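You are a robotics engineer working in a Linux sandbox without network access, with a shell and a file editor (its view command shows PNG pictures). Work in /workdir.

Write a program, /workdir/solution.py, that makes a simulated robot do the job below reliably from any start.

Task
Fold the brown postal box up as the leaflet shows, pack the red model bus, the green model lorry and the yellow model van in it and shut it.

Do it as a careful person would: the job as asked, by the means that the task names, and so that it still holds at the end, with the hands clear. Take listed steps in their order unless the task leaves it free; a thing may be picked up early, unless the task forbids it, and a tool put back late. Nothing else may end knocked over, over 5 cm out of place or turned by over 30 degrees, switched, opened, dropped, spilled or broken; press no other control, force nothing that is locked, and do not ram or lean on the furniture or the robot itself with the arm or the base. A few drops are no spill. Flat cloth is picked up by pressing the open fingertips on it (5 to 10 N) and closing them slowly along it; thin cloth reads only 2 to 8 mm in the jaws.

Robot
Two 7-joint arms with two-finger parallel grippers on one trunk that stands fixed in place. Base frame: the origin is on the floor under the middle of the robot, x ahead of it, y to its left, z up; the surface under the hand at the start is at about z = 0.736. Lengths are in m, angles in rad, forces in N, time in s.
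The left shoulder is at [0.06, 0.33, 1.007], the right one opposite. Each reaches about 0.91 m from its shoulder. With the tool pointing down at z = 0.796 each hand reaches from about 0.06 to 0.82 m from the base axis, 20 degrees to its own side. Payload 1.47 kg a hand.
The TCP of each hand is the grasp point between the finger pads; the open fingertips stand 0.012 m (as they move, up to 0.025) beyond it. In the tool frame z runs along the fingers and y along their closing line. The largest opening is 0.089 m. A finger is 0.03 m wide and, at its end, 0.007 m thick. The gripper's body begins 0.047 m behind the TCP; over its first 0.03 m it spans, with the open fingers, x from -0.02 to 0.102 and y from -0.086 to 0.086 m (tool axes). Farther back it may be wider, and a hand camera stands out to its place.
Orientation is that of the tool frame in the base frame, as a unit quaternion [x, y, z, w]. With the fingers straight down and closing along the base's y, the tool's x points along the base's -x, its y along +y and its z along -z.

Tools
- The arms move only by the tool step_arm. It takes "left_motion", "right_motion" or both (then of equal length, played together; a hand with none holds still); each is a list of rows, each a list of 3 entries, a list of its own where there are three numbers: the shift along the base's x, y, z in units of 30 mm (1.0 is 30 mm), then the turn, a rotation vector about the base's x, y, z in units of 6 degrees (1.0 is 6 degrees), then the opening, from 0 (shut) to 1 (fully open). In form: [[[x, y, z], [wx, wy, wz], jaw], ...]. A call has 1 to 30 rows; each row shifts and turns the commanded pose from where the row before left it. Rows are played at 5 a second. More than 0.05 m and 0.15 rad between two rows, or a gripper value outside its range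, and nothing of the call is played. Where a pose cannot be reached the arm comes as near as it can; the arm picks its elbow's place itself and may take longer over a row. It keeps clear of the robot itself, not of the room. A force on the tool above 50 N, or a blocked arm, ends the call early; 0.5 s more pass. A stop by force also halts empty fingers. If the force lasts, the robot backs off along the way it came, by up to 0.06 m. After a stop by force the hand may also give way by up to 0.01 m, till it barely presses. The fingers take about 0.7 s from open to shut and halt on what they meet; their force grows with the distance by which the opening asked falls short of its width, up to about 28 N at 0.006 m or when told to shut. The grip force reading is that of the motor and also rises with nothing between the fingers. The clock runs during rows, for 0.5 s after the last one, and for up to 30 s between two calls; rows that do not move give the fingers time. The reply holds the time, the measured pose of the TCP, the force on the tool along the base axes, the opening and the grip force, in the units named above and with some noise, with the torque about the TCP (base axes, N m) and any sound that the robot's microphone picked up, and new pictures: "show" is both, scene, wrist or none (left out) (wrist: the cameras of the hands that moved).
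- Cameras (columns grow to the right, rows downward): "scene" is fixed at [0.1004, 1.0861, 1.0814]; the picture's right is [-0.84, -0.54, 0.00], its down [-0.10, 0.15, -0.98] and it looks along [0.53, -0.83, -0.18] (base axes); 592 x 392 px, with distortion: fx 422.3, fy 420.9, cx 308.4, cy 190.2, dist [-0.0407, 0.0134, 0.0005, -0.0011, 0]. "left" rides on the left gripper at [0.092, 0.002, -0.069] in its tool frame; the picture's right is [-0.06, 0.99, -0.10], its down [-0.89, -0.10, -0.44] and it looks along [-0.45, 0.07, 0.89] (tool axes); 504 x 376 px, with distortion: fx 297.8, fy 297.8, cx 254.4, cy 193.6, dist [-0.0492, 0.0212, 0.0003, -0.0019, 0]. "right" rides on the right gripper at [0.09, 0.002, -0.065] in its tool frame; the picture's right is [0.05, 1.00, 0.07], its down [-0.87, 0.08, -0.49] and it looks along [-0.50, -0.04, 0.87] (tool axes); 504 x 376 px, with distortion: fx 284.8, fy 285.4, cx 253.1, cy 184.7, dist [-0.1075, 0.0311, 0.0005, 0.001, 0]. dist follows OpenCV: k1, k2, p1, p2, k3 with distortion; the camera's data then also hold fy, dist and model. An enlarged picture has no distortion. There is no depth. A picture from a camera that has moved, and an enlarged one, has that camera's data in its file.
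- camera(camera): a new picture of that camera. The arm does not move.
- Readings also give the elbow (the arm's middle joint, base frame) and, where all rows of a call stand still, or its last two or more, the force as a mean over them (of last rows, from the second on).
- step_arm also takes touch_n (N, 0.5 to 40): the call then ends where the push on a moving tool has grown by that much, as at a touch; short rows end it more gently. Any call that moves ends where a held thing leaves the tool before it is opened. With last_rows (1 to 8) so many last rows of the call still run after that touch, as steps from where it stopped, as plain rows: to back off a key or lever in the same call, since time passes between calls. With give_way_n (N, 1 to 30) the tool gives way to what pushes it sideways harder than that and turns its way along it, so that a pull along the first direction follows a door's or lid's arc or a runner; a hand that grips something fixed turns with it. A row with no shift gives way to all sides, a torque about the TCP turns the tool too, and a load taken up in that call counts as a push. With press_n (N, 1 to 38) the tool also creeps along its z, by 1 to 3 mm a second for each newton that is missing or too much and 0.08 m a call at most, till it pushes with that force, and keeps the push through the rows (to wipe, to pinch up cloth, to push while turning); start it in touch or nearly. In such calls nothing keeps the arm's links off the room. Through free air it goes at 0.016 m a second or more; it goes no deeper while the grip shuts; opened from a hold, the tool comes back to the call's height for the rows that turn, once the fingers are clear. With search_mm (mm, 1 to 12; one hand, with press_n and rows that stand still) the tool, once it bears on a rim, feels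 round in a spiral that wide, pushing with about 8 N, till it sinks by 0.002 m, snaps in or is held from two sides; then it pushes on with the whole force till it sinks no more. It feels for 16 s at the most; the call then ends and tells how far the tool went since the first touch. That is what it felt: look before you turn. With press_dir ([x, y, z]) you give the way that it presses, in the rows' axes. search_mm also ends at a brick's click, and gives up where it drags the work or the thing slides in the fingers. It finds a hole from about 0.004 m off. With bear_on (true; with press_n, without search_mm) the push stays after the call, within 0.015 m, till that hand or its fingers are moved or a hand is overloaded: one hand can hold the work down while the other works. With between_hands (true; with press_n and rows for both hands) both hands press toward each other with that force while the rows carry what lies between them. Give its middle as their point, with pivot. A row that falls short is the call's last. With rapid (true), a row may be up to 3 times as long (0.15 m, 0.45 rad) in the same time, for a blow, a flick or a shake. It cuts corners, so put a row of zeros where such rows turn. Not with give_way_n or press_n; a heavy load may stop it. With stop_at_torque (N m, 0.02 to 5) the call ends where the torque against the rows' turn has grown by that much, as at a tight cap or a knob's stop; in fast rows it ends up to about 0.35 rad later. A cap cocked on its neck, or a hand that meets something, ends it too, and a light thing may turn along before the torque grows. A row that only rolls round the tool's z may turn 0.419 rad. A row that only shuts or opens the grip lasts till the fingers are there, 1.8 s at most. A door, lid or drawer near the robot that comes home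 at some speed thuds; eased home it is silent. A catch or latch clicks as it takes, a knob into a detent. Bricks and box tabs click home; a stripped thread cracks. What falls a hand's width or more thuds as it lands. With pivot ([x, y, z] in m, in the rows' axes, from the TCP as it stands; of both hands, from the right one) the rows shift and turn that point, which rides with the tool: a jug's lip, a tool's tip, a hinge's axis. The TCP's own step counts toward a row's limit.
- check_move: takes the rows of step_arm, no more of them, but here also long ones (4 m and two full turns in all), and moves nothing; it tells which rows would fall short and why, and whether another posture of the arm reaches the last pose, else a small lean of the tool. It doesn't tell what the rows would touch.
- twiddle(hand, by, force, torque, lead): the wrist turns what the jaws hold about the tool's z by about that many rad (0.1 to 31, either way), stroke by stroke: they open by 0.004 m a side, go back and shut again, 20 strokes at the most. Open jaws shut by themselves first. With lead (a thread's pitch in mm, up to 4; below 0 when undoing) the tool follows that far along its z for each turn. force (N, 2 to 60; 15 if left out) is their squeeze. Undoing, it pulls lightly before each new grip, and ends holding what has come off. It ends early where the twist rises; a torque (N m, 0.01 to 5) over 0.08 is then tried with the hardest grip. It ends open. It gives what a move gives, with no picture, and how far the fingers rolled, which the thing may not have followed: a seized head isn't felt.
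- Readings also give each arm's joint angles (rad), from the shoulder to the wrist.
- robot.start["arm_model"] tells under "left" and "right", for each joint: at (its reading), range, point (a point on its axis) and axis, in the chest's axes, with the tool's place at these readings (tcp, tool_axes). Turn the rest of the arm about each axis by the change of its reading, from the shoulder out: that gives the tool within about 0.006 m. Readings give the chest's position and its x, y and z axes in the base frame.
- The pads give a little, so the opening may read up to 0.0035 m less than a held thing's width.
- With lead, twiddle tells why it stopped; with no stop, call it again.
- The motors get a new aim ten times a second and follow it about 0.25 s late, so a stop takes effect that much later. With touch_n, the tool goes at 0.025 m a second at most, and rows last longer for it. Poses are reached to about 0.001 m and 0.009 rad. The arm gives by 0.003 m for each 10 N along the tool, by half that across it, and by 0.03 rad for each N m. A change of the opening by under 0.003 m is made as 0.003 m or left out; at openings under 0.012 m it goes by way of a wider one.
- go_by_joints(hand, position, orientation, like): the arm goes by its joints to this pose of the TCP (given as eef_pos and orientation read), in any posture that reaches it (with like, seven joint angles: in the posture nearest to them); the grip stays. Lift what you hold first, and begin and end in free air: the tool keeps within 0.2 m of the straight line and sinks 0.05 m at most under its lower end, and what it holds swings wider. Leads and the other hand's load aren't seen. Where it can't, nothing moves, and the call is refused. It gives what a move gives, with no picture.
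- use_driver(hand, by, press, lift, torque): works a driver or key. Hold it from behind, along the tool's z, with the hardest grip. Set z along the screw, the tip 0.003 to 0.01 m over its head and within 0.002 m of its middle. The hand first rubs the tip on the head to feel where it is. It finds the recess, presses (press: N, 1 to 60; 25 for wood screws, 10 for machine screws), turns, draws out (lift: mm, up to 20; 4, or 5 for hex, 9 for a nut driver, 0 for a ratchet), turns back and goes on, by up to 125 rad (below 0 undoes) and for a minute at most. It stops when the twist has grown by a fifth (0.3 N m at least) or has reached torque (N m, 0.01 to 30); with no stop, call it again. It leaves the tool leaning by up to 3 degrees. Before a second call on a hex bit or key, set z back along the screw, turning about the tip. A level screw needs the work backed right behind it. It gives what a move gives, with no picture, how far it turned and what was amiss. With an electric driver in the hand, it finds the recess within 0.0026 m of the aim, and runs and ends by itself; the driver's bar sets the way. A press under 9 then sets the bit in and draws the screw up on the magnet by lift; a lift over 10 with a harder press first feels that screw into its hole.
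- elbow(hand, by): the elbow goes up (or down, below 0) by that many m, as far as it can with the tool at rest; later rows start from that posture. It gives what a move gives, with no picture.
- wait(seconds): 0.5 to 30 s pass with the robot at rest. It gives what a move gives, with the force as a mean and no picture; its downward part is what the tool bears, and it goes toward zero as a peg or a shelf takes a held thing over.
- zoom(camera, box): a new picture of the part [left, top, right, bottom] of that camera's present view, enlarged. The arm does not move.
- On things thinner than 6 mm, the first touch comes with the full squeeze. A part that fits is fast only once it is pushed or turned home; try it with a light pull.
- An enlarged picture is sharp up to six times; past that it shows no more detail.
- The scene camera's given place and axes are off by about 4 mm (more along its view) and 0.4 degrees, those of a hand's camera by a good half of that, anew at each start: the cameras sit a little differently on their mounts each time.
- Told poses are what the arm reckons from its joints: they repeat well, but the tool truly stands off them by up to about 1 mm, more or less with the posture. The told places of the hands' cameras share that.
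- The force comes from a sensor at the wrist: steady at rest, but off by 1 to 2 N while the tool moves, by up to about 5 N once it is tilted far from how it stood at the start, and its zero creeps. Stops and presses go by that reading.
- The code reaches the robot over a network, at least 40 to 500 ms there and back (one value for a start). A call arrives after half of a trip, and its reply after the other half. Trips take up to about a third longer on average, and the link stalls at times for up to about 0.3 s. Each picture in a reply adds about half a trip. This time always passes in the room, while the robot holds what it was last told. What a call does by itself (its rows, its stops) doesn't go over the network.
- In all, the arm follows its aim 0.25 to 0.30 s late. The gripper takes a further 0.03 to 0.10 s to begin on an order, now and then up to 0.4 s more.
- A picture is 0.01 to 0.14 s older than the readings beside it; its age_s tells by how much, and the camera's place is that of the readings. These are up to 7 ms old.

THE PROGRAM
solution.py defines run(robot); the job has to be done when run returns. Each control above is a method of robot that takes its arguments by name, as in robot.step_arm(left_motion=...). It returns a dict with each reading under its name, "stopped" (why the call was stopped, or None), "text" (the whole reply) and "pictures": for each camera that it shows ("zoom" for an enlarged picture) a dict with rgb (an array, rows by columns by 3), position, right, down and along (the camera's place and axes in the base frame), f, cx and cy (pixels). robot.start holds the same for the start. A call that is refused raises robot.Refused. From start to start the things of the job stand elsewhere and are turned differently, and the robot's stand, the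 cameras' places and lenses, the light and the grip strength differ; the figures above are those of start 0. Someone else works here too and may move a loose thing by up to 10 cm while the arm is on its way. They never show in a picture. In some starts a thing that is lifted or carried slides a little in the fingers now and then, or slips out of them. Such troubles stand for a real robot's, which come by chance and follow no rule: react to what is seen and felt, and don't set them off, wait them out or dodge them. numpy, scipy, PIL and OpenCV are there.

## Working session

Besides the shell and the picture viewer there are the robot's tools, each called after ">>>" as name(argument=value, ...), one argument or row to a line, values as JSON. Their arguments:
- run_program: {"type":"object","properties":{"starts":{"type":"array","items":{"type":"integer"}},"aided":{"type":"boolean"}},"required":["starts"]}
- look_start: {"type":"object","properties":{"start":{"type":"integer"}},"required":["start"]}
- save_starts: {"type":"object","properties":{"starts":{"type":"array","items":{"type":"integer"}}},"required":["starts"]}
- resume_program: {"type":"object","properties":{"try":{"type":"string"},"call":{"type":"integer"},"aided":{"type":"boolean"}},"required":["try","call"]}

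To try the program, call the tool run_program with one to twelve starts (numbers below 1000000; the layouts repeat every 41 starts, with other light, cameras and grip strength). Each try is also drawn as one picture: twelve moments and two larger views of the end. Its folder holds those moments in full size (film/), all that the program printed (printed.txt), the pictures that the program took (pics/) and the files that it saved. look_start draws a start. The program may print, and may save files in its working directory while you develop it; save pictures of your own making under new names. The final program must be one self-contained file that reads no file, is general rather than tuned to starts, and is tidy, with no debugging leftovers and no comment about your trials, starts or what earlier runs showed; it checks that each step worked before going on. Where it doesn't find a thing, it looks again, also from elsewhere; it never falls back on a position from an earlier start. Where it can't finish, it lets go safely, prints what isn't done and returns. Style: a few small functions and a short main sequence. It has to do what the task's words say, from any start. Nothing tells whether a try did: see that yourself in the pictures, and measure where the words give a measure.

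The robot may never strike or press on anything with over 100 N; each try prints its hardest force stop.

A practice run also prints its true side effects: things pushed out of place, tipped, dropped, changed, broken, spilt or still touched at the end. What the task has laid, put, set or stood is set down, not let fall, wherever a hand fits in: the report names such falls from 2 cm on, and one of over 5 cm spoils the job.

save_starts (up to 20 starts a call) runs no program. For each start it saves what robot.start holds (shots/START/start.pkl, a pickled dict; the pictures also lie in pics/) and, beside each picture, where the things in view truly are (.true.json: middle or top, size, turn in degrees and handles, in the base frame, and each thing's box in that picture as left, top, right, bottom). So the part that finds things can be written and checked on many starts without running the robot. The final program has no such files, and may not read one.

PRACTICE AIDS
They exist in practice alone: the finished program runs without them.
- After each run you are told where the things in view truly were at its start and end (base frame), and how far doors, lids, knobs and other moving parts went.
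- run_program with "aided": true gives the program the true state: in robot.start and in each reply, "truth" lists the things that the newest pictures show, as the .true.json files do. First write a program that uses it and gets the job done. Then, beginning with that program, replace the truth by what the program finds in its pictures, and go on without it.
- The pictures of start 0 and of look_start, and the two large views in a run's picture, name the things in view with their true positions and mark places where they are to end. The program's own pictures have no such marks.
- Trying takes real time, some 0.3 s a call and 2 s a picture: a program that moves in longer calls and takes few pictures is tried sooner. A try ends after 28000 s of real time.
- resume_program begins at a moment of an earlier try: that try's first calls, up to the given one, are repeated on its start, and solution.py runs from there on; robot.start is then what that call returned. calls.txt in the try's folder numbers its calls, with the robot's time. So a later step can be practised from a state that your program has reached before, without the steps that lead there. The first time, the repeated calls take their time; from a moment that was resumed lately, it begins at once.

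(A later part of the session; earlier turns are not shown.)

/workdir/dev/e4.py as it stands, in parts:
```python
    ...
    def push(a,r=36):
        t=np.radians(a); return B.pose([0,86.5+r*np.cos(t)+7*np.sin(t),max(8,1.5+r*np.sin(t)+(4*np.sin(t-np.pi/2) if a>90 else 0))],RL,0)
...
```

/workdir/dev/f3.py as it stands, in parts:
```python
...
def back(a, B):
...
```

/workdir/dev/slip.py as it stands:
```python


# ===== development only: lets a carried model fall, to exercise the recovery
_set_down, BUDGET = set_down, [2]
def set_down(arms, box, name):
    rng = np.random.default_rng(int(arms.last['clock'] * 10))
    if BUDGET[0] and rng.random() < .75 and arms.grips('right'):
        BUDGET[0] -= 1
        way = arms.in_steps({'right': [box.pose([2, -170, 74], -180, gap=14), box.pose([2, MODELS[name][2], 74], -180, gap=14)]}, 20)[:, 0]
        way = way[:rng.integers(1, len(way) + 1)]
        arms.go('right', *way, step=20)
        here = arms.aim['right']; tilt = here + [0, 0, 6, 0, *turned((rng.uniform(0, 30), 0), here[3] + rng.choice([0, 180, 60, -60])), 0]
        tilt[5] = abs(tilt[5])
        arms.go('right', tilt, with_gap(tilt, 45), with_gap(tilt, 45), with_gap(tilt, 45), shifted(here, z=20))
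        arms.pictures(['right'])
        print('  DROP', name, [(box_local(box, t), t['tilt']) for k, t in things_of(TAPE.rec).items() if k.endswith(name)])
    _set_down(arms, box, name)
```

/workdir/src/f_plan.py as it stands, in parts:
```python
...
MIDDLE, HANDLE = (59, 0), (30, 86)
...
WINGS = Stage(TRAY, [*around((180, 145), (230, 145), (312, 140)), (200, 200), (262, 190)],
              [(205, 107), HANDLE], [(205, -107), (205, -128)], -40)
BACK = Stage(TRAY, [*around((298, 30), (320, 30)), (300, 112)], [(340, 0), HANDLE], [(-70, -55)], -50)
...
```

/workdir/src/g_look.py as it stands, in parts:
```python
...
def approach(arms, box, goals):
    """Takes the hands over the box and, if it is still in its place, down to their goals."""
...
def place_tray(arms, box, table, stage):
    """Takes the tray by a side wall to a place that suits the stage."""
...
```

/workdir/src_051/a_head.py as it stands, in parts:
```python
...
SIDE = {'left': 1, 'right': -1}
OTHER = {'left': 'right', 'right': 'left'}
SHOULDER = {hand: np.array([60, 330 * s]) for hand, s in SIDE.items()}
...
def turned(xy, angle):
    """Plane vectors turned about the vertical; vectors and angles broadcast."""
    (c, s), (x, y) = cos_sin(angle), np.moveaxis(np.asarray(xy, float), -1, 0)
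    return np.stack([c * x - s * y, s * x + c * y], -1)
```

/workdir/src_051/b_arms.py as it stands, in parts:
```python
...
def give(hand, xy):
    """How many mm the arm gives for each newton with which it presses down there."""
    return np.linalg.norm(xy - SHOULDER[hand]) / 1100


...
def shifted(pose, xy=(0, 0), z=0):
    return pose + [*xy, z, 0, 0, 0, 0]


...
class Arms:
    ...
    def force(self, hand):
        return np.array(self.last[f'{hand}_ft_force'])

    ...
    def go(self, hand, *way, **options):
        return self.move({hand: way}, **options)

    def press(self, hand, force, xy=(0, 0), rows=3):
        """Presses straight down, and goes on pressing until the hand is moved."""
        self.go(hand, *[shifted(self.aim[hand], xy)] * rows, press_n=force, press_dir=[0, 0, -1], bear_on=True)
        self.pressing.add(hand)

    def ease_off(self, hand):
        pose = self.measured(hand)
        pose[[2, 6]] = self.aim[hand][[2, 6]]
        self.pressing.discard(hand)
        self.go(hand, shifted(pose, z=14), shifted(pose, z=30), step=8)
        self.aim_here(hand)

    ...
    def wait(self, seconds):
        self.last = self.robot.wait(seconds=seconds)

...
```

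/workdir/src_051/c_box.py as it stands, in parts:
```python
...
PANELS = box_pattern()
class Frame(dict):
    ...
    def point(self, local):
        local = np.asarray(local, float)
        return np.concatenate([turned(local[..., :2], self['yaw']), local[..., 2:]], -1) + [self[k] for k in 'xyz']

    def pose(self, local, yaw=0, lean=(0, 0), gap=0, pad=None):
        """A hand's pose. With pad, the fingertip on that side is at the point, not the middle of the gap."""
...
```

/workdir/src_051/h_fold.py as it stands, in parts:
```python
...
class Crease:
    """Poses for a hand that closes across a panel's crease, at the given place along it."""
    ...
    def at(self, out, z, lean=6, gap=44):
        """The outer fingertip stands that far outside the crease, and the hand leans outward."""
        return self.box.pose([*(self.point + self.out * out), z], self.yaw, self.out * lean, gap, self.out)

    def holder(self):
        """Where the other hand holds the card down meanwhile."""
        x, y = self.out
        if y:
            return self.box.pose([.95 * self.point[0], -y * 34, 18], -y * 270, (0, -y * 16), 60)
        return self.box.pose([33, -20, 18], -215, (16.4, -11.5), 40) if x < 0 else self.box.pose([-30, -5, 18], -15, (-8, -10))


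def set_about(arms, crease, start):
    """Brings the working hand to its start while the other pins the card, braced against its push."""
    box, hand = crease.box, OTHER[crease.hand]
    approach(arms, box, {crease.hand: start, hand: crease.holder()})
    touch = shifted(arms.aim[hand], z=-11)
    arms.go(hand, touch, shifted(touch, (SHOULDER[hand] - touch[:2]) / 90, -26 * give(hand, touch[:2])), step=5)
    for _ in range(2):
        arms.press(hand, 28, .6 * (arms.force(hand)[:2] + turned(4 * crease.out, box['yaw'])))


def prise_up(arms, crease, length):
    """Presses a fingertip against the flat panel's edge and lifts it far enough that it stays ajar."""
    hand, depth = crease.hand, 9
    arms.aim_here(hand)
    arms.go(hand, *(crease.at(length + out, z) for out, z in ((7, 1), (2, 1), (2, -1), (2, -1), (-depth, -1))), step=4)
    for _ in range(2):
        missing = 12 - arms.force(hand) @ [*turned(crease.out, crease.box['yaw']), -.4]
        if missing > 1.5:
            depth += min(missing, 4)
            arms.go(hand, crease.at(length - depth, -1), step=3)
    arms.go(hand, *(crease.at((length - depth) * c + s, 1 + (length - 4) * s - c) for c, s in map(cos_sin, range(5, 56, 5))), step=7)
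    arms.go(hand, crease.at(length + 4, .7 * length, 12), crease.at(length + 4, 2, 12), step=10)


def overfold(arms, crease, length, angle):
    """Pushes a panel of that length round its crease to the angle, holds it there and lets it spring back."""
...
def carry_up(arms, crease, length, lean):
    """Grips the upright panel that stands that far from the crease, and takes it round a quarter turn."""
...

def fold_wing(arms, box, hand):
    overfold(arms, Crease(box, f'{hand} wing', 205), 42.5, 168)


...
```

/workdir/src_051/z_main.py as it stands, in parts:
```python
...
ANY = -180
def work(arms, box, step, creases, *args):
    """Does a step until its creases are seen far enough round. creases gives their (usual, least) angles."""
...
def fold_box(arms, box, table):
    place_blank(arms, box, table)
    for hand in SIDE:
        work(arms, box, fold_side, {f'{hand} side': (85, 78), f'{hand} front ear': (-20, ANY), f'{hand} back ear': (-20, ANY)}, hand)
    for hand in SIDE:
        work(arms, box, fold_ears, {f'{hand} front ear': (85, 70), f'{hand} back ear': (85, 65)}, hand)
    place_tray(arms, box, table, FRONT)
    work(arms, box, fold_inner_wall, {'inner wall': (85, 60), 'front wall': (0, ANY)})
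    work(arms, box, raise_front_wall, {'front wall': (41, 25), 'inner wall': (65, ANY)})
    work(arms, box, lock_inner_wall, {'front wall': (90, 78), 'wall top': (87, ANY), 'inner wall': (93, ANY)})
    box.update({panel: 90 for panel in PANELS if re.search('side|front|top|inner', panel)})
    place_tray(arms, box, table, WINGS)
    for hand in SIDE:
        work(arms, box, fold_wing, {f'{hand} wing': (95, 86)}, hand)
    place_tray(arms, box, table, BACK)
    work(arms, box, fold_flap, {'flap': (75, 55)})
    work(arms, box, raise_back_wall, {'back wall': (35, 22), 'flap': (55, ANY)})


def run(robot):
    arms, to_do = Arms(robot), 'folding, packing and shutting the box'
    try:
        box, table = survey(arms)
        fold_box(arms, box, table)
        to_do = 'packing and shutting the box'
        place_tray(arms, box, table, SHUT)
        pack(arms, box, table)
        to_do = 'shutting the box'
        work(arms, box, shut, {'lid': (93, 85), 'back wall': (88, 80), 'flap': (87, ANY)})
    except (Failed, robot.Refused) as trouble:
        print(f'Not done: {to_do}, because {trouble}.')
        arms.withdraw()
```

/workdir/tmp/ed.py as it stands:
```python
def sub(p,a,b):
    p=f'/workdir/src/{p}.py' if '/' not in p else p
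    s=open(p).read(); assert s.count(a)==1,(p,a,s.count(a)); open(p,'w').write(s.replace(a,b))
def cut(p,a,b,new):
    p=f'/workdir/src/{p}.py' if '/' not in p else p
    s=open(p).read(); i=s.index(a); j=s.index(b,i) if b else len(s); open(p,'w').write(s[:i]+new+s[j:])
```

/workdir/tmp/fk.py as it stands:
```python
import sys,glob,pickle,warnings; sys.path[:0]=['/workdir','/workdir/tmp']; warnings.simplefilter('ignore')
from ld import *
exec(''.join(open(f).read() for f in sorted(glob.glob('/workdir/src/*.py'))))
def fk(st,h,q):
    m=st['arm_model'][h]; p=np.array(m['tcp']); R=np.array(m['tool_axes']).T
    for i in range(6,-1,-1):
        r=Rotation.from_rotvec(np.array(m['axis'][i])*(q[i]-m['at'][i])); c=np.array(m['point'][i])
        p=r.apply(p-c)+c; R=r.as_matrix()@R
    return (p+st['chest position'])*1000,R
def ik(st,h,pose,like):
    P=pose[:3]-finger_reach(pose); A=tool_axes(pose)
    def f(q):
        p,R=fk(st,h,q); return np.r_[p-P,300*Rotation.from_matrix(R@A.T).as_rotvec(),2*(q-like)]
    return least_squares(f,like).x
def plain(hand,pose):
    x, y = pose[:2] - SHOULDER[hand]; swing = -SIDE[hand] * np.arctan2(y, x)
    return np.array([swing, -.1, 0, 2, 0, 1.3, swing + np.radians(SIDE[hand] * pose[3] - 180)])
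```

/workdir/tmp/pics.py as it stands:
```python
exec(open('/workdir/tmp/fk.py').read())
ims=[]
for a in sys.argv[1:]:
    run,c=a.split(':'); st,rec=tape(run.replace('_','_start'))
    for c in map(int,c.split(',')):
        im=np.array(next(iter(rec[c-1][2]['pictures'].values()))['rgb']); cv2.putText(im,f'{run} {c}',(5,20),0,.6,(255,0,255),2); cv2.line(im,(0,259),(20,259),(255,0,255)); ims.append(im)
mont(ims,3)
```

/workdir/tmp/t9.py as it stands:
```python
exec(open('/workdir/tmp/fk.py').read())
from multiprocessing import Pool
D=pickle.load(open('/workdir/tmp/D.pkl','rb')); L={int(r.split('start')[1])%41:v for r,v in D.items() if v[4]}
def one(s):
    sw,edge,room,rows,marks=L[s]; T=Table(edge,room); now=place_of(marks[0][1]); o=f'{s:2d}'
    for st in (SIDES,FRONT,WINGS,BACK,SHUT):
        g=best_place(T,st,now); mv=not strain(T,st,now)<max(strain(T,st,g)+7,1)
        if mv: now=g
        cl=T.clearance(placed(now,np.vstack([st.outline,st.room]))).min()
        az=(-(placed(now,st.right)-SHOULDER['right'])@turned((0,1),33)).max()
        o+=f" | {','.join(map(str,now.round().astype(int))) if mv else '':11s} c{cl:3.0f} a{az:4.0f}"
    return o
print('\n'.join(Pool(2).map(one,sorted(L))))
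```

View /workdir/tmp/a.png

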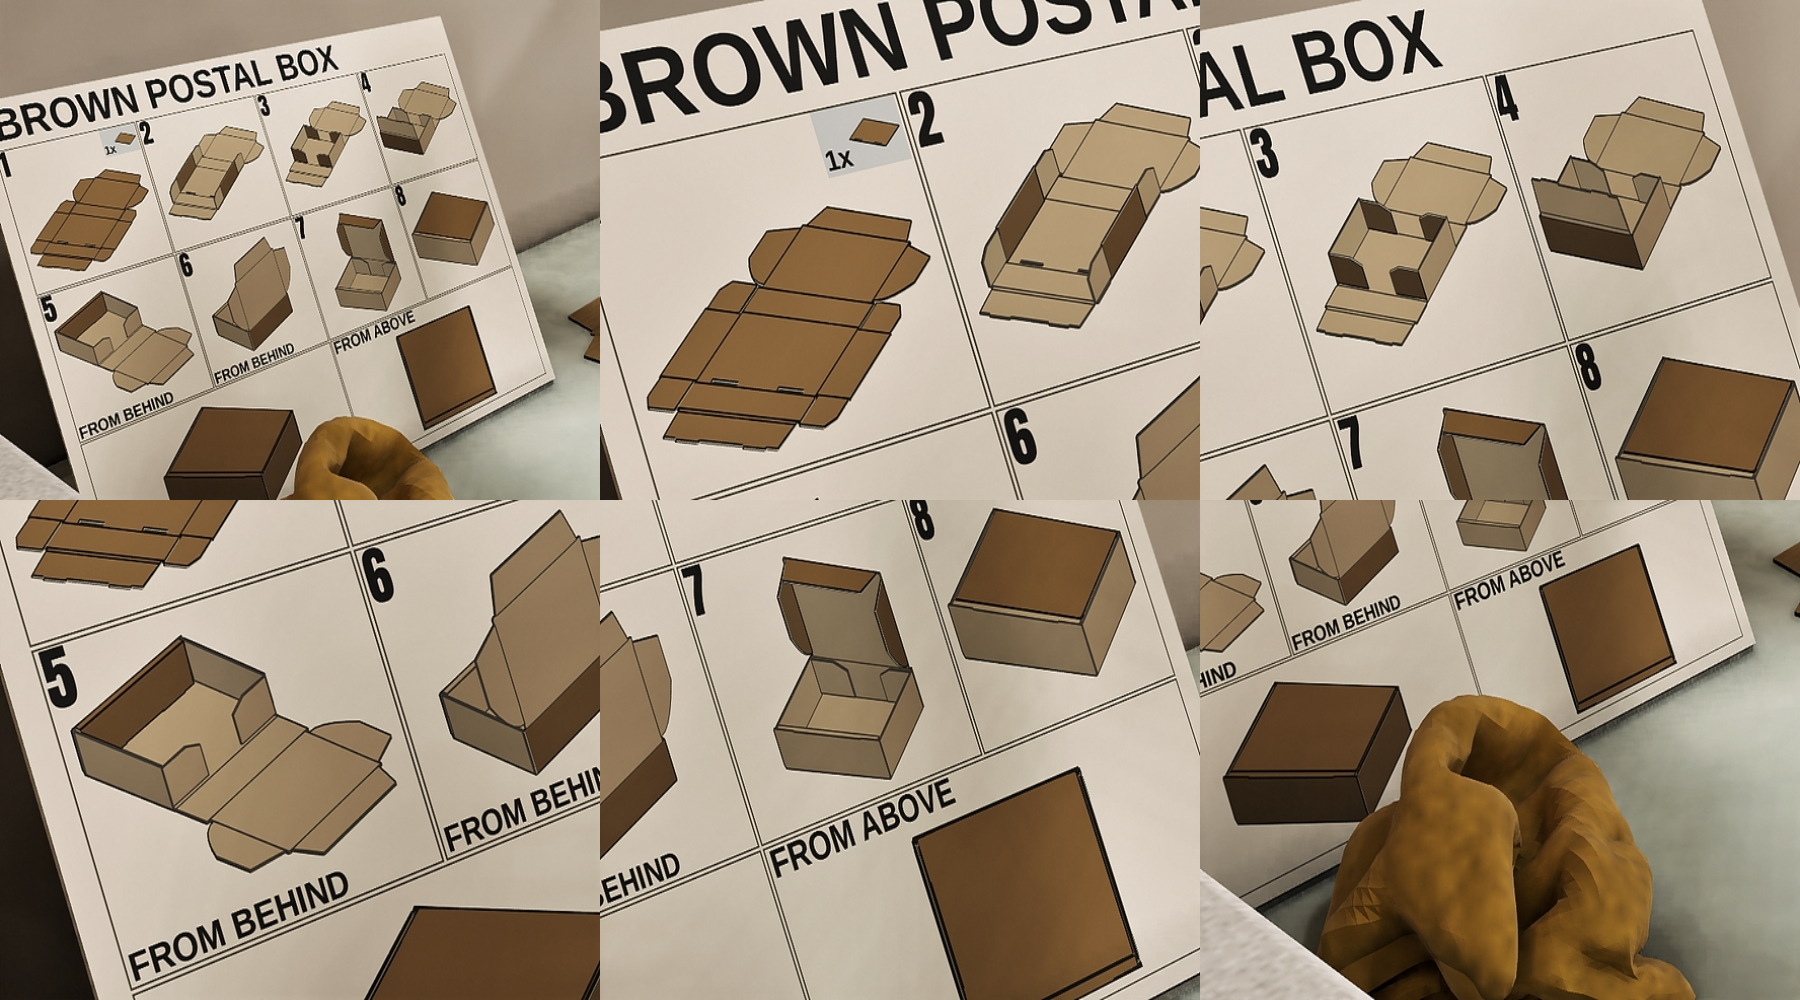

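```bash
cd /workdir && cp -r src src_052a && cat > tmp/e1.py <<'E'
import sys; sys.path[:0]=['/workdir/tmp']
from ed import *
cut('h_fold','    def holder(self):','def prise_up(','''    def holder(self):
        """The other hand's way to where it holds the card down. On the raised lid, that rocks the box back."""
        box, (x, y) = self.box, self.out
        tilt = box['back wall'] * (PANELS[self.panel][0] == 'lid')
        if not y and not tilt:
            return [box.pose([33, -20, 18], -215, (16.4, -11.5), 40) if x < 0 else box.pose([-30, -5, 18], -15, (-8, -10))]
        along, s = .95 * self.point[0] - 85 * x, -y or -1
        return [box.pose([along + (along - 38) * (cos - 1), 34 * s, 18 + (along - 38) * sin], 270 * s, (0, 16 * s), 60)
                for cos, sin in map(cos_sin, np.arange(0, tilt + 4, 4)[::-1])]


def set_about(arms, crease, start):
    """Brings the working hand to its start while the other pins the card, braced against its push."""
    box, hand, way = crease.box, OTHER[crease.hand], crease.holder()
    above, touch = shifted(start, z=2 * (way[0] - way[-1])[2]), shifted(way[-1], z=-11)
    approach(arms, box, {crease.hand: above, hand: way[0]})
    pinned = shifted(touch, (SHOULDER[hand] - touch[:2]) / 90, -26 * give(hand, touch[:2]))
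    arms.go(hand, *way[1:], touch, pinned, step=5)
    if len(way) > 1:
        arms.go(crease.hand, start)
    for _ in range(2):
        arms.press(hand, 28, .6 * (arms.force(hand)[:2] + turned(4 * crease.out, box['yaw'])))


''')
cut('h_fold','def fold_wing(',None,'''def lift_flap(arms, box):
    overfold(arms, Crease(box, 'flap', 0), 42.3, 140)


def raise_back_wall(arms, box):
    crease = Crease(box, 'back wall', 0)
    carry_up(arms, crease, 184.2, 5)
    arms.wait(4)
    arms.go('left', crease.at(30, 205, 0, 60), crease.at(60, 205, 0, 60), crease.at(60, 240, 0, 60), step=12)


def fold_on_lid(arms, crease, length, angle):
    """Folds a panel with the lid rocked back onto the table, then lets the tray down again."""
    holder = OTHER[crease.hand]
    overfold(arms, crease, length, angle)
    arms.go(crease.hand, shifted(arms.aim[crease.hand], z=140))
    arms.ease_off(holder)
    arms.go(holder, *(shifted(pose, z=-4) for pose in reversed(crease.holder())), step=10)


def fold_wing(arms, box, hand):
    fold_on_lid(arms, Crease(box, f'{hand} wing', 205), 42.5, 168)


def fold_flap(arms, box):
    fold_on_lid(arms, Crease(box, 'flap', 25), 42.3, 105)


''')
cut('z_main',"    place_tray(arms, box, table, WINGS)","def run(","""    place_tray(arms, box, table, BACK)
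    work(arms, box, lift_flap, {'flap': (75, 55)})
    work(arms, box, raise_back_wall, {'back wall': (35, 22), 'flap': (30, ANY)})
    place_tray(arms, box, table, WINGS)
    for hand in SIDE:
        work(arms, box, fold_wing, {f'{hand} wing': (95, 86), 'back wall': (35, ANY)}, hand)
    work(arms, box, fold_flap, {'flap': (55, 45), 'back wall': (35, ANY)})


""")
sub('f_plan',"[(205, 107), HANDLE]","[(205, 107), (320, 25), HANDLE]")
E
python3 tmp/e1.py; sed -i 's/(SIDES,FRONT,WINGS,BACK,SHUT)/(SIDES,FRONT,BACK,WINGS,SHUT)/; s/a{az:4.0f}"/a{az:4.0f} r{max(overreach(h,placed(now,getattr(st,h))) for h in SIDE):3.0f}"/' tmp/t9.py; python3 tmp/t9.py | cut -d'|' -f1,4-
```

```text
 0 | 440,132,21  c104 a-141 r -3 | 432,164,3   c 84 a   2 r  0 | 468,164,-9  c124 a   2 r-16
 1 | 396,204,0   c 26 a-257 r-17 |             c 16 a -46 r-16 | 456,212,-9  c  4 a -45 r  4
 2 | 348,36,0    c 19 a-142 r-12 | 340,116,-21 c  5 a  20 r-43 | 356,92,0    c 22 a -13 r-17
 3 | 380,276,0   c 22 a-326 r-43 | 340,260,0   c 10 a-123 r-21 | 348,172,21  c  5 a-135 r -0
 4 | 380,132,0   c 26 a-205 r-16 | 356,132,0   c 24 a  -7 r-65 | 380,108,0   c102 a -14 r-16
 5 | 368,100,0   c 25 a-185 r-17 | 340,116,0   c 24 a  -3 r-76 | 356,92,0    c 43 a -13 r-17
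 6 | 396,188,0   c 84 a-243 r-14 |             c 60 a -32 r-26 | 432,156,0   c 79 a -25 r-15
 7 | 392,180,0   c 54 a-239 r-16 |             c 36 a -28 r-34 | 432,156,0   c 79 a -25 r-15
 8 | 384,148,0   c 32 a-216 r-17 |             c  6 a  -5 r-42 | 428,148,0   c 22 a -21 r-18
 9 | 376,116,0   c 39 a-194 r-15 | 340,100,3   c 20 a   5 r-78 |             c 50 a -34 r-10
10 | 372,108,0   c 51 a-189 r-16 |             c 25 a  22 r-43 |             c 26 a -18 r-11
11 | 376,116,0   c 41 a-194 r-15 |             c 44 a  17 r-42 |             c119 a -22 r -7
12 | 432,124,21  c 87 a-139 r-10 | 428,172,0   c 47 a  -2 r -4 | 452,140,0   c 43 a  -1 r-13
13 | 376,116,0   c 61 a-194 r-15 | 340,116,0   c 22 a  -3 r-76 | 356,92,0    c 34 a -13 r-17
14 | 380,132,0   c 42 a-205 r-16 |             c 24 a   6 r-42 | 392,116,0   c125 a -14 r-16
15 | 384,148,0   c 34 a-216 r-17 |             c  8 a  -5 r-42 | 400,124,0   c 82 a -16 r-15
16 | 392,180,0   c 60 a-239 r-16 |             c 33 a -28 r-34 | 432,156,0   c 22 a -25 r-15
17 | 384,148,0   c 26 a-216 r-17 |             c 14 a  -5 r-42 | 428,148,0   c 22 a -21 r-18
18 | 348,132,0   c 24 a-223 r-47 |             c 12 a -12 r-73 | 392,116,0   c 27 a -14 r-16
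19 | 344,180,0   c 22 a-265 r-63 |             c  8 a -54 r-65 | 444,180,-3  c 13 a -34 r -6
20 | 376,116,0   c 43 a-194 r-15 | 340,116,-3  c 24 a   3 r-70 | 356,92,0    c124 a -13 r-17
21 | 384,148,0   c 22 a-216 r-17 | 344,116,0   c 23 a  -0 r-72 | 352,100,3   c 20 a -28 r-15
22 | 384,148,0   c 69 a-216 r-17 | 356,132,0   c 23 a  -7 r-65 | 400,124,0   c 22 a -16 r-15
23 | 372,108,0   c 43 a-189 r-16 | 356,124,0   c 28 a  -1 r-63 | 372,100,0   c118 a -11 r-18
24 | 388,164,0   c 80 a-228 r-17 |             c 58 a -17 r-42 | 412,132,0   c 78 a -16 r-17
25 | 372,108,0   c 48 a-189 r-16 |             c 34 a  22 r-43 |             c126 a -18 r-11
26 | 380,132,0   c 24 a-205 r-16 | 344,116,0   c 26 a  -0 r-72 | 356,92,0    c 34 a -13 r-17
27 | 392,180,0   c 52 a-239 r-16 |             c 13 a -28 r-34 | 432,156,0   c 50 a -25 r-15
28 | 384,148,0   c 85 a-216 r-17 |             c 14 a  -5 r-42 | 400,124,0   c 31 a -16 r-15
29 | 392,180,0   c 79 a-239 r-16 |             c 19 a -28 r-34 | 432,156,0   c 25 a -25 r-15
30 | 388,164,0   c 51 a-228 r-17 |             c 43 a -17 r-42 | 412,132,0   c 22 a -16 r-17
31 | 392,180,0   c 56 a-239 r-16 | 364,180,0   c 22 a -43 r-56 | 432,156,0   c 26 a -25 r-15
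32 | 380,132,0   c 25 a-205 r-16 | 348,124,0   c 23 a  -5 r-71 | 412,132,0   c 26 a -16 r-17
33 | 364,84,0    c 76 a-174 r-16 | 356,124,0   c 76 a  -1 r-63 | 380,108,0   c126 a -14 r-16
34 | 384,148,0   c 24 a-216 r-17 | 352,188,9   c 21 a -75 r-28 | 392,116,0   c 26 a -14 r-16
35 | 356,76,0    c 23 a-171 r-20 | 340,116,0   c 19 a  -3 r-76 | 356,92,0    c 50 a -13 r-17
36 | 408,276,0   c 25 a-311 r-15 | 408,188,0   c 32 a -26 r-16 | 436,156,0   c115 a -23 r-17
37 | 364,84,0    c 56 a-174 r-16 | 344,116,0   c 58 a  -0 r-72 | 356,92,0    c 52 a -13 r-17
38 | 360,76,0    c 28 a-169 r-16 | 340,188,0   c 22 a -63 r-60 | 392,100,0   c 19 a  -0 r-29
39 | 364,84,0    c 24 a-174 r-16 | 356,124,0   c 28 a  -1 r-63 | 380,108,0   c 27 a -14 r-16
```

```bash
cd /workdir && python3 - <<'E'
import sys; sys.path[:0]=['/workdir/tmp']
from ed import *
sub('h_fold',"crease.at(30, 205, 0, 60), crease.at(60, 205, 0, 60), crease.at(60, 240, 0, 60)","crease.at(50, 205, 0, 60), crease.at(60, 240, 0, 60)")
E
X=dev/slip.py ./mk2 0 && echo built
```

```text
built
```

>>> run_program(
  starts=[125,154,41,59],
  aided=true,
)

```text
start 125: the program ran to its end; ended at 694 s after 326 calls; force stops 2, the hardest at 50 N; side effects: none; picture: runs/052_start125/film.png
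truly, at the start (base frame, m): brown postal box middle [0.458, 0.094, 0.742], turned -129.0 degrees; red model bus middle [0.392, -0.259, 0.761], turned 13.0 degrees; brown postal box inside top [0.459, 0.093, 0.743], turned -129.0 degrees; green model lorry middle [0.407, -0.21, 0.76], turned 0.0 degrees; yellow model van middle [0.413, -0.161, 0.761], turned -155.0 degrees; model board middle [0.409, -0.198, 0.745], turned -177.0 degrees; brown postal box right lid wing middle [0.544, -0.105, 0.742], turned to 0.0 degrees (shut 90.0, open 0.0); brown postal box front wall middle [0.382, 0.156, 0.742], turned to -0.0 degrees (shut 90.0, open 0.0); brown postal box wall top middle [0.36, 0.174, 0.742], turned to -0.0 degrees (shut 90.0, open 0.0); brown postal box left front ear middle [0.453, 0.243, 0.742], turned to -0.0 degrees (shut 90.0, open 0.0); brown postal box left side middle [0.528, 0.182, 0.742], turned to -0.0 degrees (shut 90.0, open 0.0); brown postal box inner wall middle [0.338, 0.192, 0.742], turned to -0.0 degrees (shut 90.0, open 0.0); brown postal box right back ear middle [0.463, -0.053, 0.742], turned to 0.0 degrees (shut 90.0, open 0.0); brown postal box right front ear middle [0.312, 0.069, 0.742], turned to -0.0 degrees (shut 90.0, open 0.0); brown postal box right side middle [0.388, 0.007, 0.742], turned to -0.0 degrees (shut 90.0, open 0.0); brown postal box back wall middle [0.534, 0.033, 0.742], turned to -0.0 degrees (shut 90.0, open 0.0)
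truly, at the end (base frame, m): brown postal box middle [0.352, 0.11, 0.781], turned -111.0 degrees; red model bus middle [0.392, -0.259, 0.761], turned 13.0 degrees; brown postal box inside top [0.354, 0.109, 0.782], turned -111.0 degrees; green model lorry middle [0.407, -0.21, 0.76], turned 0.0 degrees; yellow model van middle [0.413, -0.161, 0.761], turned -155.0 degrees; brown postal box wall top middle [0.325, 0.121, 0.862], turned to 85.8 degrees (shut 90.0, open 0.0); brown postal box left front ear middle [0.333, 0.179, 0.841], turned to 89.6 degrees (shut 90.0, open 0.0); brown postal box front wall middle [0.309, 0.127, 0.842], turned to 89.4 degrees (shut 90.0, open 0.0); brown postal box inner wall middle [0.315, 0.124, 0.839], turned to 93.3 degrees (shut 90.0, open 0.0); brown postal box left side middle [0.396, 0.186, 0.803], turned to 89.0 degrees (shut 90.0, open 0.0); brown postal box right side middle [0.334, 0.024, 0.803], turned to 89.0 degrees (shut 90.0, open 0.0); brown postal box left back ear middle [0.442, 0.138, 0.764], turned to 84.0 degrees (shut 90.0, open 0.0); brown postal box right back ear middle [0.4, 0.029, 0.764], turned to 84.0 degrees (shut 90.0, open 0.0); brown postal box back wall middle [0.432, 0.08, 0.742], turned to 33.5 degrees (shut 90.0, open 0.0); brown postal box right lid wing middle [0.484, -0.049, 0.742], turned to 0.1 degrees (shut 90.0, open 0.0); model board middle [0.409, -0.198, 0.745], turned -177.0 degrees
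truly, parts that move: brown postal box right lid wing turns from 90 (shut) to 0 (open) degrees: 0 at the start, 0 to 0.1 on the way, 0.1 at the end; brown postal box front wall turns from 90 (shut) to 0 (open) degrees: -0 at the start, -0 to 93.1 on the way, 89.4 at the end; brown postal box wall top turns from 90 (shut) to 0 (open) degrees: -0 at the start, -0.3 to 87.1 on the way, 85.8 at the end; brown postal box left front ear turns from 90 (shut) to 0 (open) degrees: -0 at the start, -31.3 to 158.1 on the way, 89.6 at the end; brown postal box left side turns from 90 (shut) to 0 (open) degrees: -0 at the start, -0 to 147.7 on the way, 89 at the end; brown postal box inner wall turns from 90 (shut) to 0 (open) degrees: -0 at the start, -0 to 142.7 on the way, 93.3 at the end; brown postal box right back ear turns from 90 (shut) to 0 (open) degrees: 0 at the start, -56.4 to 159 on the way, 84 at the end; brown postal box right front ear turns from 90 (shut) to 0 (open) degrees: -0 at the start, -56.5 to 159.3 on the way, 89.6 at the end

start 154: the program ran to its end; ended at 698 s after 304 calls; force stops 0; side effects: none; picture: runs/052_start154/film.png
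truly, at the start (base frame, m): brown postal box middle [0.387, 0.222, 0.75], turned -4.0 degrees; red model bus middle [0.453, -0.161, 0.768], turned -2.0 degrees; brown postal box inside top [0.387, 0.223, 0.752], turned -4.0 degrees; green model lorry middle [0.413, -0.102, 0.768], turned -111.0 degrees; yellow model van middle [0.376, -0.067, 0.768], turned 91.0 degrees; model board middle [0.405, -0.114, 0.753], turned -134.0 degrees; brown postal box right side middle [0.499, 0.215, 0.75], turned to -0.0 degrees (shut 90.0, open 0.0); brown postal box inner wall middle [0.377, 0.067, 0.75], turned to -0.0 degrees (shut 90.0, open 0.0); brown postal box right back ear middle [0.505, 0.311, 0.75], turned to 0.0 degrees (shut 90.0, open 0.0); brown postal box back wall middle [0.393, 0.319, 0.75], turned to -0.0 degrees (shut 90.0, open 0.0); brown postal box right front ear middle [0.493, 0.117, 0.75], turned to -0.0 degrees (shut 90.0, open 0.0); brown postal box wall top middle [0.379, 0.096, 0.75], turned to -0.0 degrees (shut 90.0, open 0.0); brown postal box front wall middle [0.381, 0.124, 0.75], turned to -0.0 degrees (shut 90.0, open 0.0); brown postal box right lid wing middle [0.5, 0.407, 0.75], turned to 0.0 degrees (shut 90.0, open 0.0); brown postal box left side middle [0.275, 0.229, 0.75], turned to -0.0 degrees (shut 90.0, open 0.0); brown postal box lid middle [0.399, 0.41, 0.75], turned to 0.0 degrees (shut 90.0, open 0.0)
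truly, at the end (base frame, m): brown postal box middle [0.407, 0.148, 0.79], turned -90.0 degrees; red model bus middle [0.453, -0.161, 0.768], turned -2.0 degrees; brown postal box inside top [0.409, 0.148, 0.79], turned -90.0 degrees; green model lorry middle [0.413, -0.102, 0.768], turned -111.0 degrees; yellow model van middle [0.376, -0.067, 0.768], turned 91.0 degrees; brown postal box wall top middle [0.379, 0.148, 0.871], turned to 86.1 degrees (shut 90.0, open 0.0); brown postal box left front ear middle [0.364, 0.205, 0.849], turned to 89.6 degrees (shut 90.0, open 0.0); brown postal box front wall middle [0.362, 0.148, 0.851], turned to 89.4 degrees (shut 90.0, open 0.0); brown postal box inner wall middle [0.368, 0.148, 0.848], turned to 93.0 degrees (shut 90.0, open 0.0); brown postal box left side middle [0.421, 0.235, 0.811], turned to 89.9 degrees (shut 90.0, open 0.0); brown postal box right front ear middle [0.365, 0.09, 0.85], turned to 89.6 degrees (shut 90.0, open 0.0); brown postal box right side middle [0.422, 0.061, 0.811], turned to 89.0 degrees (shut 90.0, open 0.0); brown postal box left back ear middle [0.48, 0.206, 0.772], turned to 85.4 degrees (shut 90.0, open 0.0); model board middle [0.405, -0.114, 0.753], turned -134.0 degrees; brown postal box right back ear middle [0.481, 0.09, 0.772], turned to 84.1 degrees (shut 90.0, open 0.0); brown postal box back wall middle [0.492, 0.148, 0.75], turned to 33.7 degrees (shut 90.0, open 0.0)
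truly, parts that move: brown postal box right side turns from 90 (shut) to 0 (open) degrees: -0 at the start, -0 to 150.8 on the way, 89 at the end; brown postal box inner wall turns from 90 (shut) to 0 (open) degrees: -0 at the start, -0 to 145.1 on the way, 93 at the end; brown postal box right back ear turns from 90 (shut) to 0 (open) degrees: 0 at the start, -44.1 to 162.7 on the way, 84.1 at the end; brown postal box back wall turns from 90 (shut) to 0 (open) degrees: -0 at the start, -0.9 to 83.3 on the way, 33.7 at the end; brown postal box right front ear turns from 90 (shut) to 0 (open) degrees: -0 at the start, -44.2 to 160.4 on the way, 89.6 at the end; brown postal box wall top turns from 90 (shut) to 0 (open) degrees: -0 at the start, -1.9 to 87.3 on the way, 86.1 at the end; brown postal box front wall turns from 90 (shut) to 0 (open) degrees: -0 at the start, -0 to 90.6 on the way, 89.4 at the end; brown postal box right lid wing turns from 90 (shut) to 0 (open) degrees: 0 at the start, 0 to 0.1 on the way, 0.1 at the end

start 41: the program ran to its end; ended at 649 s after 283 calls; force stops 0; side effects: none; picture: runs/052_start41/film.png
truly, at the start (base frame, m): brown postal box middle [0.596, 0.17, 0.738], turned -88.0 degrees; red model bus middle [0.505, -0.164, 0.755], turned -89.0 degrees; brown postal box inside top [0.597, 0.17, 0.739], turned -88.0 degrees; green model lorry middle [0.561, -0.149, 0.756], turned 75.0 degrees; yellow model van middle [0.455, -0.15, 0.756], turned -73.0 degrees; model board middle [0.5, -0.164, 0.741], turned -89.0 degrees; brown postal box inner wall middle [0.441, 0.166, 0.738], turned to -0.0 degrees (shut 90.0, open 0.0); brown postal box wall top middle [0.47, 0.167, 0.738], turned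 to -0.0 degrees (shut 90.0, open 0.0); brown postal box front wall middle [0.499, 0.167, 0.738], turned to -0.0 degrees (shut 90.0, open 0.0); brown postal box right front ear middle [0.501, 0.056, 0.738], turned to -0.0 degrees (shut 90.0, open 0.0); brown postal box left front ear middle [0.495, 0.279, 0.738], turned to -0.0 degrees (shut 90.0, open 0.0); brown postal box right side middle [0.599, 0.058, 0.738], turned to -0.0 degrees (shut 90.0, open 0.0); brown postal box left side middle [0.593, 0.282, 0.738], turned to -0.0 degrees (shut 90.0, open 0.0)
truly, at the end (base frame, m): brown postal box middle [0.446, 0.171, 0.778], turned -90.0 degrees; red model bus middle [0.505, -0.164, 0.755], turned -89.0 degrees; brown postal box inside top [0.448, 0.171, 0.778], turned -90.0 degrees; green model lorry middle [0.561, -0.149, 0.756], turned 75.0 degrees; yellow model van middle [0.455, -0.15, 0.756], turned -73.0 degrees; brown postal box wall top middle [0.417, 0.171, 0.858], turned to 86.1 degrees (shut 90.0, open 0.0); brown postal box left front ear middle [0.403, 0.228, 0.837], turned to 89.6 degrees (shut 90.0, open 0.0); brown postal box front wall middle [0.4, 0.171, 0.839], turned to 89.4 degrees (shut 90.0, open 0.0); brown postal box inner wall middle [0.407, 0.171, 0.835], turned to 93.0 degrees (shut 90.0, open 0.0); brown postal box right front ear middle [0.404, 0.113, 0.837], turned to 89.6 degrees (shut 90.0, open 0.0); brown postal box left side middle [0.459, 0.258, 0.799], turned to 89.4 degrees (shut 90.0, open 0.0); brown postal box right side middle [0.461, 0.084, 0.799], turned to 89.0 degrees (shut 90.0, open 0.0); brown postal box left back ear middle [0.519, 0.23, 0.76], turned to 84.6 degrees (shut 90.0, open 0.0); brown postal box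 right back ear middle [0.52, 0.113, 0.76], turned to 84.0 degrees (shut 90.0, open 0.0); brown postal box back wall middle [0.531, 0.172, 0.738], turned to 33.7 degrees (shut 90.0, open 0.0); model board middle [0.5, -0.164, 0.741], turned -89.0 degrees
truly, parts that move: brown postal box inner wall turns from 90 (shut) to 0 (open) degrees: -0 at the start, -0.3 to 145.5 on the way, 93 at the end; brown postal box wall top turns from 90 (shut) to 0 (open) degrees: -0 at the start, -1.7 to 87.4 on the way, 86.1 at the end; brown postal box front wall turns from 90 (shut) to 0 (open) degrees: -0 at the start, -0 to 90.6 on the way, 89.4 at the end; brown postal box right front ear turns from 90 (shut) to 0 (open) degrees: -0 at the start, -30.4 to 158.9 on the way, 89.6 at the end; brown postal box left front ear turns from 90 (shut) to 0 (open) degrees: -0 at the start, -28.1 to 158.6 on the way, 89.6 at the end; brown postal box right side turns from 90 (shut) to 0 (open) degrees: -0 at the start, -0 to 147.4 on the way, 89 at the end; brown postal box left side turns from 90 (shut) to 0 (open) degrees: -0 at the start, -0 to 146.9 on the way, 89.4 at the end; brown postal box left back ear turns from 90 (shut) to 0 (open) degrees: 0 at the start, -28.1 to 159.6 on the way, 84.6 at the end

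start 59: the program ran to its end; ended at 682 s after 296 calls; force stops 0; side effects: none; picture: runs/052_start59/film.png
truly, at the start (base frame, m): brown postal box middle [0.518, 0.186, 0.738], turned -166.0 degrees; red model bus middle [0.503, -0.198, 0.756], turned 57.0 degrees; brown postal box inside top [0.518, 0.184, 0.74], turned -166.0 degrees; green model lorry middle [0.42, -0.098, 0.757], turned -90.0 degrees; yellow model van middle [0.457, -0.149, 0.757], turned -132.0 degrees; brown postal box right side middle [0.409, 0.158, 0.738], turned to -0.0 degrees (shut 90.0, open 0.0); brown postal box right front ear middle [0.385, 0.253, 0.738], turned to -0.0 degrees (shut 90.0, open 0.0); model board middle [0.442, -0.164, 0.741], turned -140.0 degrees; brown postal box front wall middle [0.494, 0.28, 0.738], turned to -0.0 degrees (shut 90.0, open 0.0); brown postal box right back ear middle [0.433, 0.064, 0.738], turned to 0.0 degrees (shut 90.0, open 0.0); brown postal box wall top middle [0.487, 0.308, 0.738], turned to -0.0 degrees (shut 90.0, open 0.0); brown postal box inner wall middle [0.48, 0.336, 0.738], turned to -0.0 degrees (shut 90.0, open 0.0); brown postal box back wall middle [0.542, 0.092, 0.738], turned to -0.0 degrees (shut 90.0, open 0.0); light tent light switch middle [0.479, -0.446, 0.84], turned to -10.0 degrees (shut -10.0, open 10.0); brown postal box right lid wing middle [0.467, -0.026, 0.738], turned to 0.0 degrees (shut 90.0, open 0.0); brown postal box left side middle [0.627, 0.214, 0.738], turned to -0.0 degrees (shut 90.0, open 0.0)
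truly, at the end (base frame, m): brown postal box middle [0.368, 0.124, 0.778], turned -90.0 degrees; red model bus middle [0.503, -0.198, 0.756], turned 57.0 degrees; brown postal box inside top [0.37, 0.124, 0.778], turned -90.0 degrees; green model lorry middle [0.42, -0.098, 0.757], turned -90.0 degrees; yellow model van middle [0.457, -0.149, 0.757], turned -132.0 degrees; brown postal box wall top middle [0.339, 0.124, 0.858], turned to 87.2 degrees (shut 90.0, open 0.0); brown postal box front wall middle [0.322, 0.124, 0.839], turned to 89.4 degrees (shut 90.0, open 0.0); brown postal box inner wall middle [0.328, 0.124, 0.835], turned to 92.0 degrees (shut 90.0, open 0.0); brown postal box left side middle [0.381, 0.211, 0.799], turned to 89.2 degrees (shut 90.0, open 0.0); brown postal box right front ear middle [0.325, 0.066, 0.837], turned to 89.6 degrees (shut 90.0, open 0.0); brown postal box right side middle [0.382, 0.037, 0.799], turned to 89.1 degrees (shut 90.0, open 0.0); brown postal box left back ear middle [0.441, 0.183, 0.76], turned to 84.3 degrees (shut 90.0, open 0.0); brown postal box right back ear middle [0.442, 0.066, 0.76], turned to 84.1 degrees (shut 90.0, open 0.0); brown postal box back wall middle [0.453, 0.124, 0.738], turned to 33.5 degrees (shut 90.0, open 0.0); model board middle [0.442, -0.164, 0.741], turned -140.0 degrees; brown postal box left lid wing middle [0.548, 0.204, 0.757], turned to 97.8 degrees (shut 90.0, open 0.0)
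truly, parts that move: brown postal box right side turns from 90 (shut) to 0 (open) degrees: -0 at the start, -0 to 150.4 on the way, 89.1 at the end; brown postal box right front ear turns from 90 (shut) to 0 (open) degrees: -0 at the start, -42.6 to 158.5 on the way, 89.6 at the end; brown postal box front wall turns from 90 (shut) to 0 (open) degrees: -0 at the start, -0 to 90.5 on the way, 89.4 at the end; brown postal box right back ear turns from 90 (shut) to 0 (open) degrees: 0 at the start, -42.5 to 159.6 on the way, 84.1 at the end; brown postal box wall top turns from 90 (shut) to 0 (open) degrees: -0 at the start, -1.8 to 88.5 on the way, 87.2 at the end; brown postal box inner wall turns from 90 (shut) to 0 (open) degrees: -0 at the start, -0 to 143.4 on the way, 92 at the end; brown postal box back wall turns from 90 (shut) to 0 (open) degrees: -0 at the start, -0.4 to 82.7 on the way, 33.5 at the end; light tent light switch turns from -10 (shut) to 10 (open) degrees: -10 at the start, -10 to -10 on the way, -10 at the end
```

```bash
cd /workdir; ./sm 052 14; for s in 125 154 41 59; do grep "BW" runs/052_start$s/log.txt | head -3 | cut -c1-140; done; python3 tmp/pics.py 052_59:293,294 052_41:280
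```

```text
== 41 s LS85 RS86 aj1. IW22 IW85 IW68 LS89 IW93 FL34 [283] end 649.3 
   [29] look 0.70x2 at 515,169,2 e 3.5,0.6,-0.0
   [132] A step was broken off: the inner wall jams.
   [282] LOOK FAILED the box is not found
   [282] Not done: folding, packing and shutting the box, because the box is not found.
== 59 s s s s LS86 RS87 aj10 IW84 IW67 IW92 aj13 FL38 [296] end 681.4 
   [295] LOOK FAILED the box is not found
   [295] Not done: folding, packing and shutting the box, because the box is not found.
== 125 s s s LS86 RS89 aj9. IW83 IW67 IW68 IW93 FL36 [326] end 694.1 
   [20] goal [392  92 -12] strain 69.0 20.0
   [149]    ! fold_inner_wall>overfold>prise_up stopped in row 2 (right hand): the force on the tool passed its limit at 50 N 
   [149] A step was broken off: stopped in row 2 (right hand): the force on the tool passed its limit at 50 N 
   [199]    ! lock_inner_wall stopped in row 11 (left hand): the arm was blocked (arm near the robot's body)
   [199] A step was broken off: stopped in row 11 (left hand): the arm was blocked (arm near the robot's body)
   [211]   glance 0.39 at 436,46,-7 e -0.8,0.7,0.1 LFE 73/82 FW 21/48 WT 84/3 IW 100/68
   [248]    ! lift_flap>overfold>prise_up stopped in row 11 (right hand): the force on the tool passed its limit at 50 N 
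   [248] A step was broken off: stopped in row 11 (right hand): the force on the tool passed its limit at 50 N 
   [288] goal [340 116 -21] strain 37.0 14.0
   [325] LOOK FAILED the box is not found
   [325] Not done: folding, packing and shutting the box, because the box is not found.
== 154 s s s s s LS86 RS87 aj11 IW85 IW68 IW93 FL32 [304] end 697.6 
   [303] LOOK FAILED the box is not found
   [303] Not done: folding, packing and shutting the box, because the box is not found.
Mon Jan  4 18:57:11 2027
[288] look 0.93x2 at 349,35,-0 e -0.8,0.4,0.2 BW 33/34 FL 32/36
[326] end 694.1 {'LS': 89, 'RS': 89, 'LFE': 90, 'RFE': 90, 'LBE': 84, 'RBE': 84, 'FW': 89, 'WT': 86, 'IW': 93, 'BW': 34, 'RW': 0, 'x': 352, 
[264] look 0.84x2 at 392,179,0 e -0.5,-1.2,0.2 BW 34/34 FL 28/32
[304] end 697.6 {'LS': 90, 'RS': 89, 'LFE': 90, 'RFE': 90, 'LBE': 85, 'RBE': 84, 'FW': 89, 'WT': 86, 'IW': 93, 'BW': 34, 'x': 407, 'y': 148,
[242] look 0.87x2 at 441,149,21 e -0.2,0.3,-0.2 BW 34/34 FL 29/34
[283] end 649.3 {'LS': 89, 'RS': 89, 'LFE': 90, 'RFE': 90, 'LBE': 85, 'RBE': 84, 'FW': 89, 'WT': 86, 'IW': 93, 'BW': 34, 'x': 446, 'y': 171,
[253] look 0.92x2 at 377,115,1 e -1.6,0.3,-0.1 BW 33/34 FL 31/38
[296] end 681.4 {'LS': 89, 'RS': 89, 'RFE': 90, 'LBE': 84, 'RBE': 84, 'FW': 89, 'WT': 87, 'IW': 92, 'BW': 34, 'LW': 98, 'x': 368, 'y': 124, Traceback (most recent call last):
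  File "/workdir/tmp/pics.py", line 6, in <module>
    im=np.array(next(iter(rec[c-1][2]['pictures'].values()))['rgb']); cv2.putText(im,f'{run} {c}',(5,20),0,.6,(255,0,255),2); cv2.line(im,(0,259),(20,259),(255,0,255)); ims.append(im)
                ~~~~^^^^^^^^^^^^^^^^^^^^^^^^^^^^^^^^^^^^^^^^
StopIteration
```

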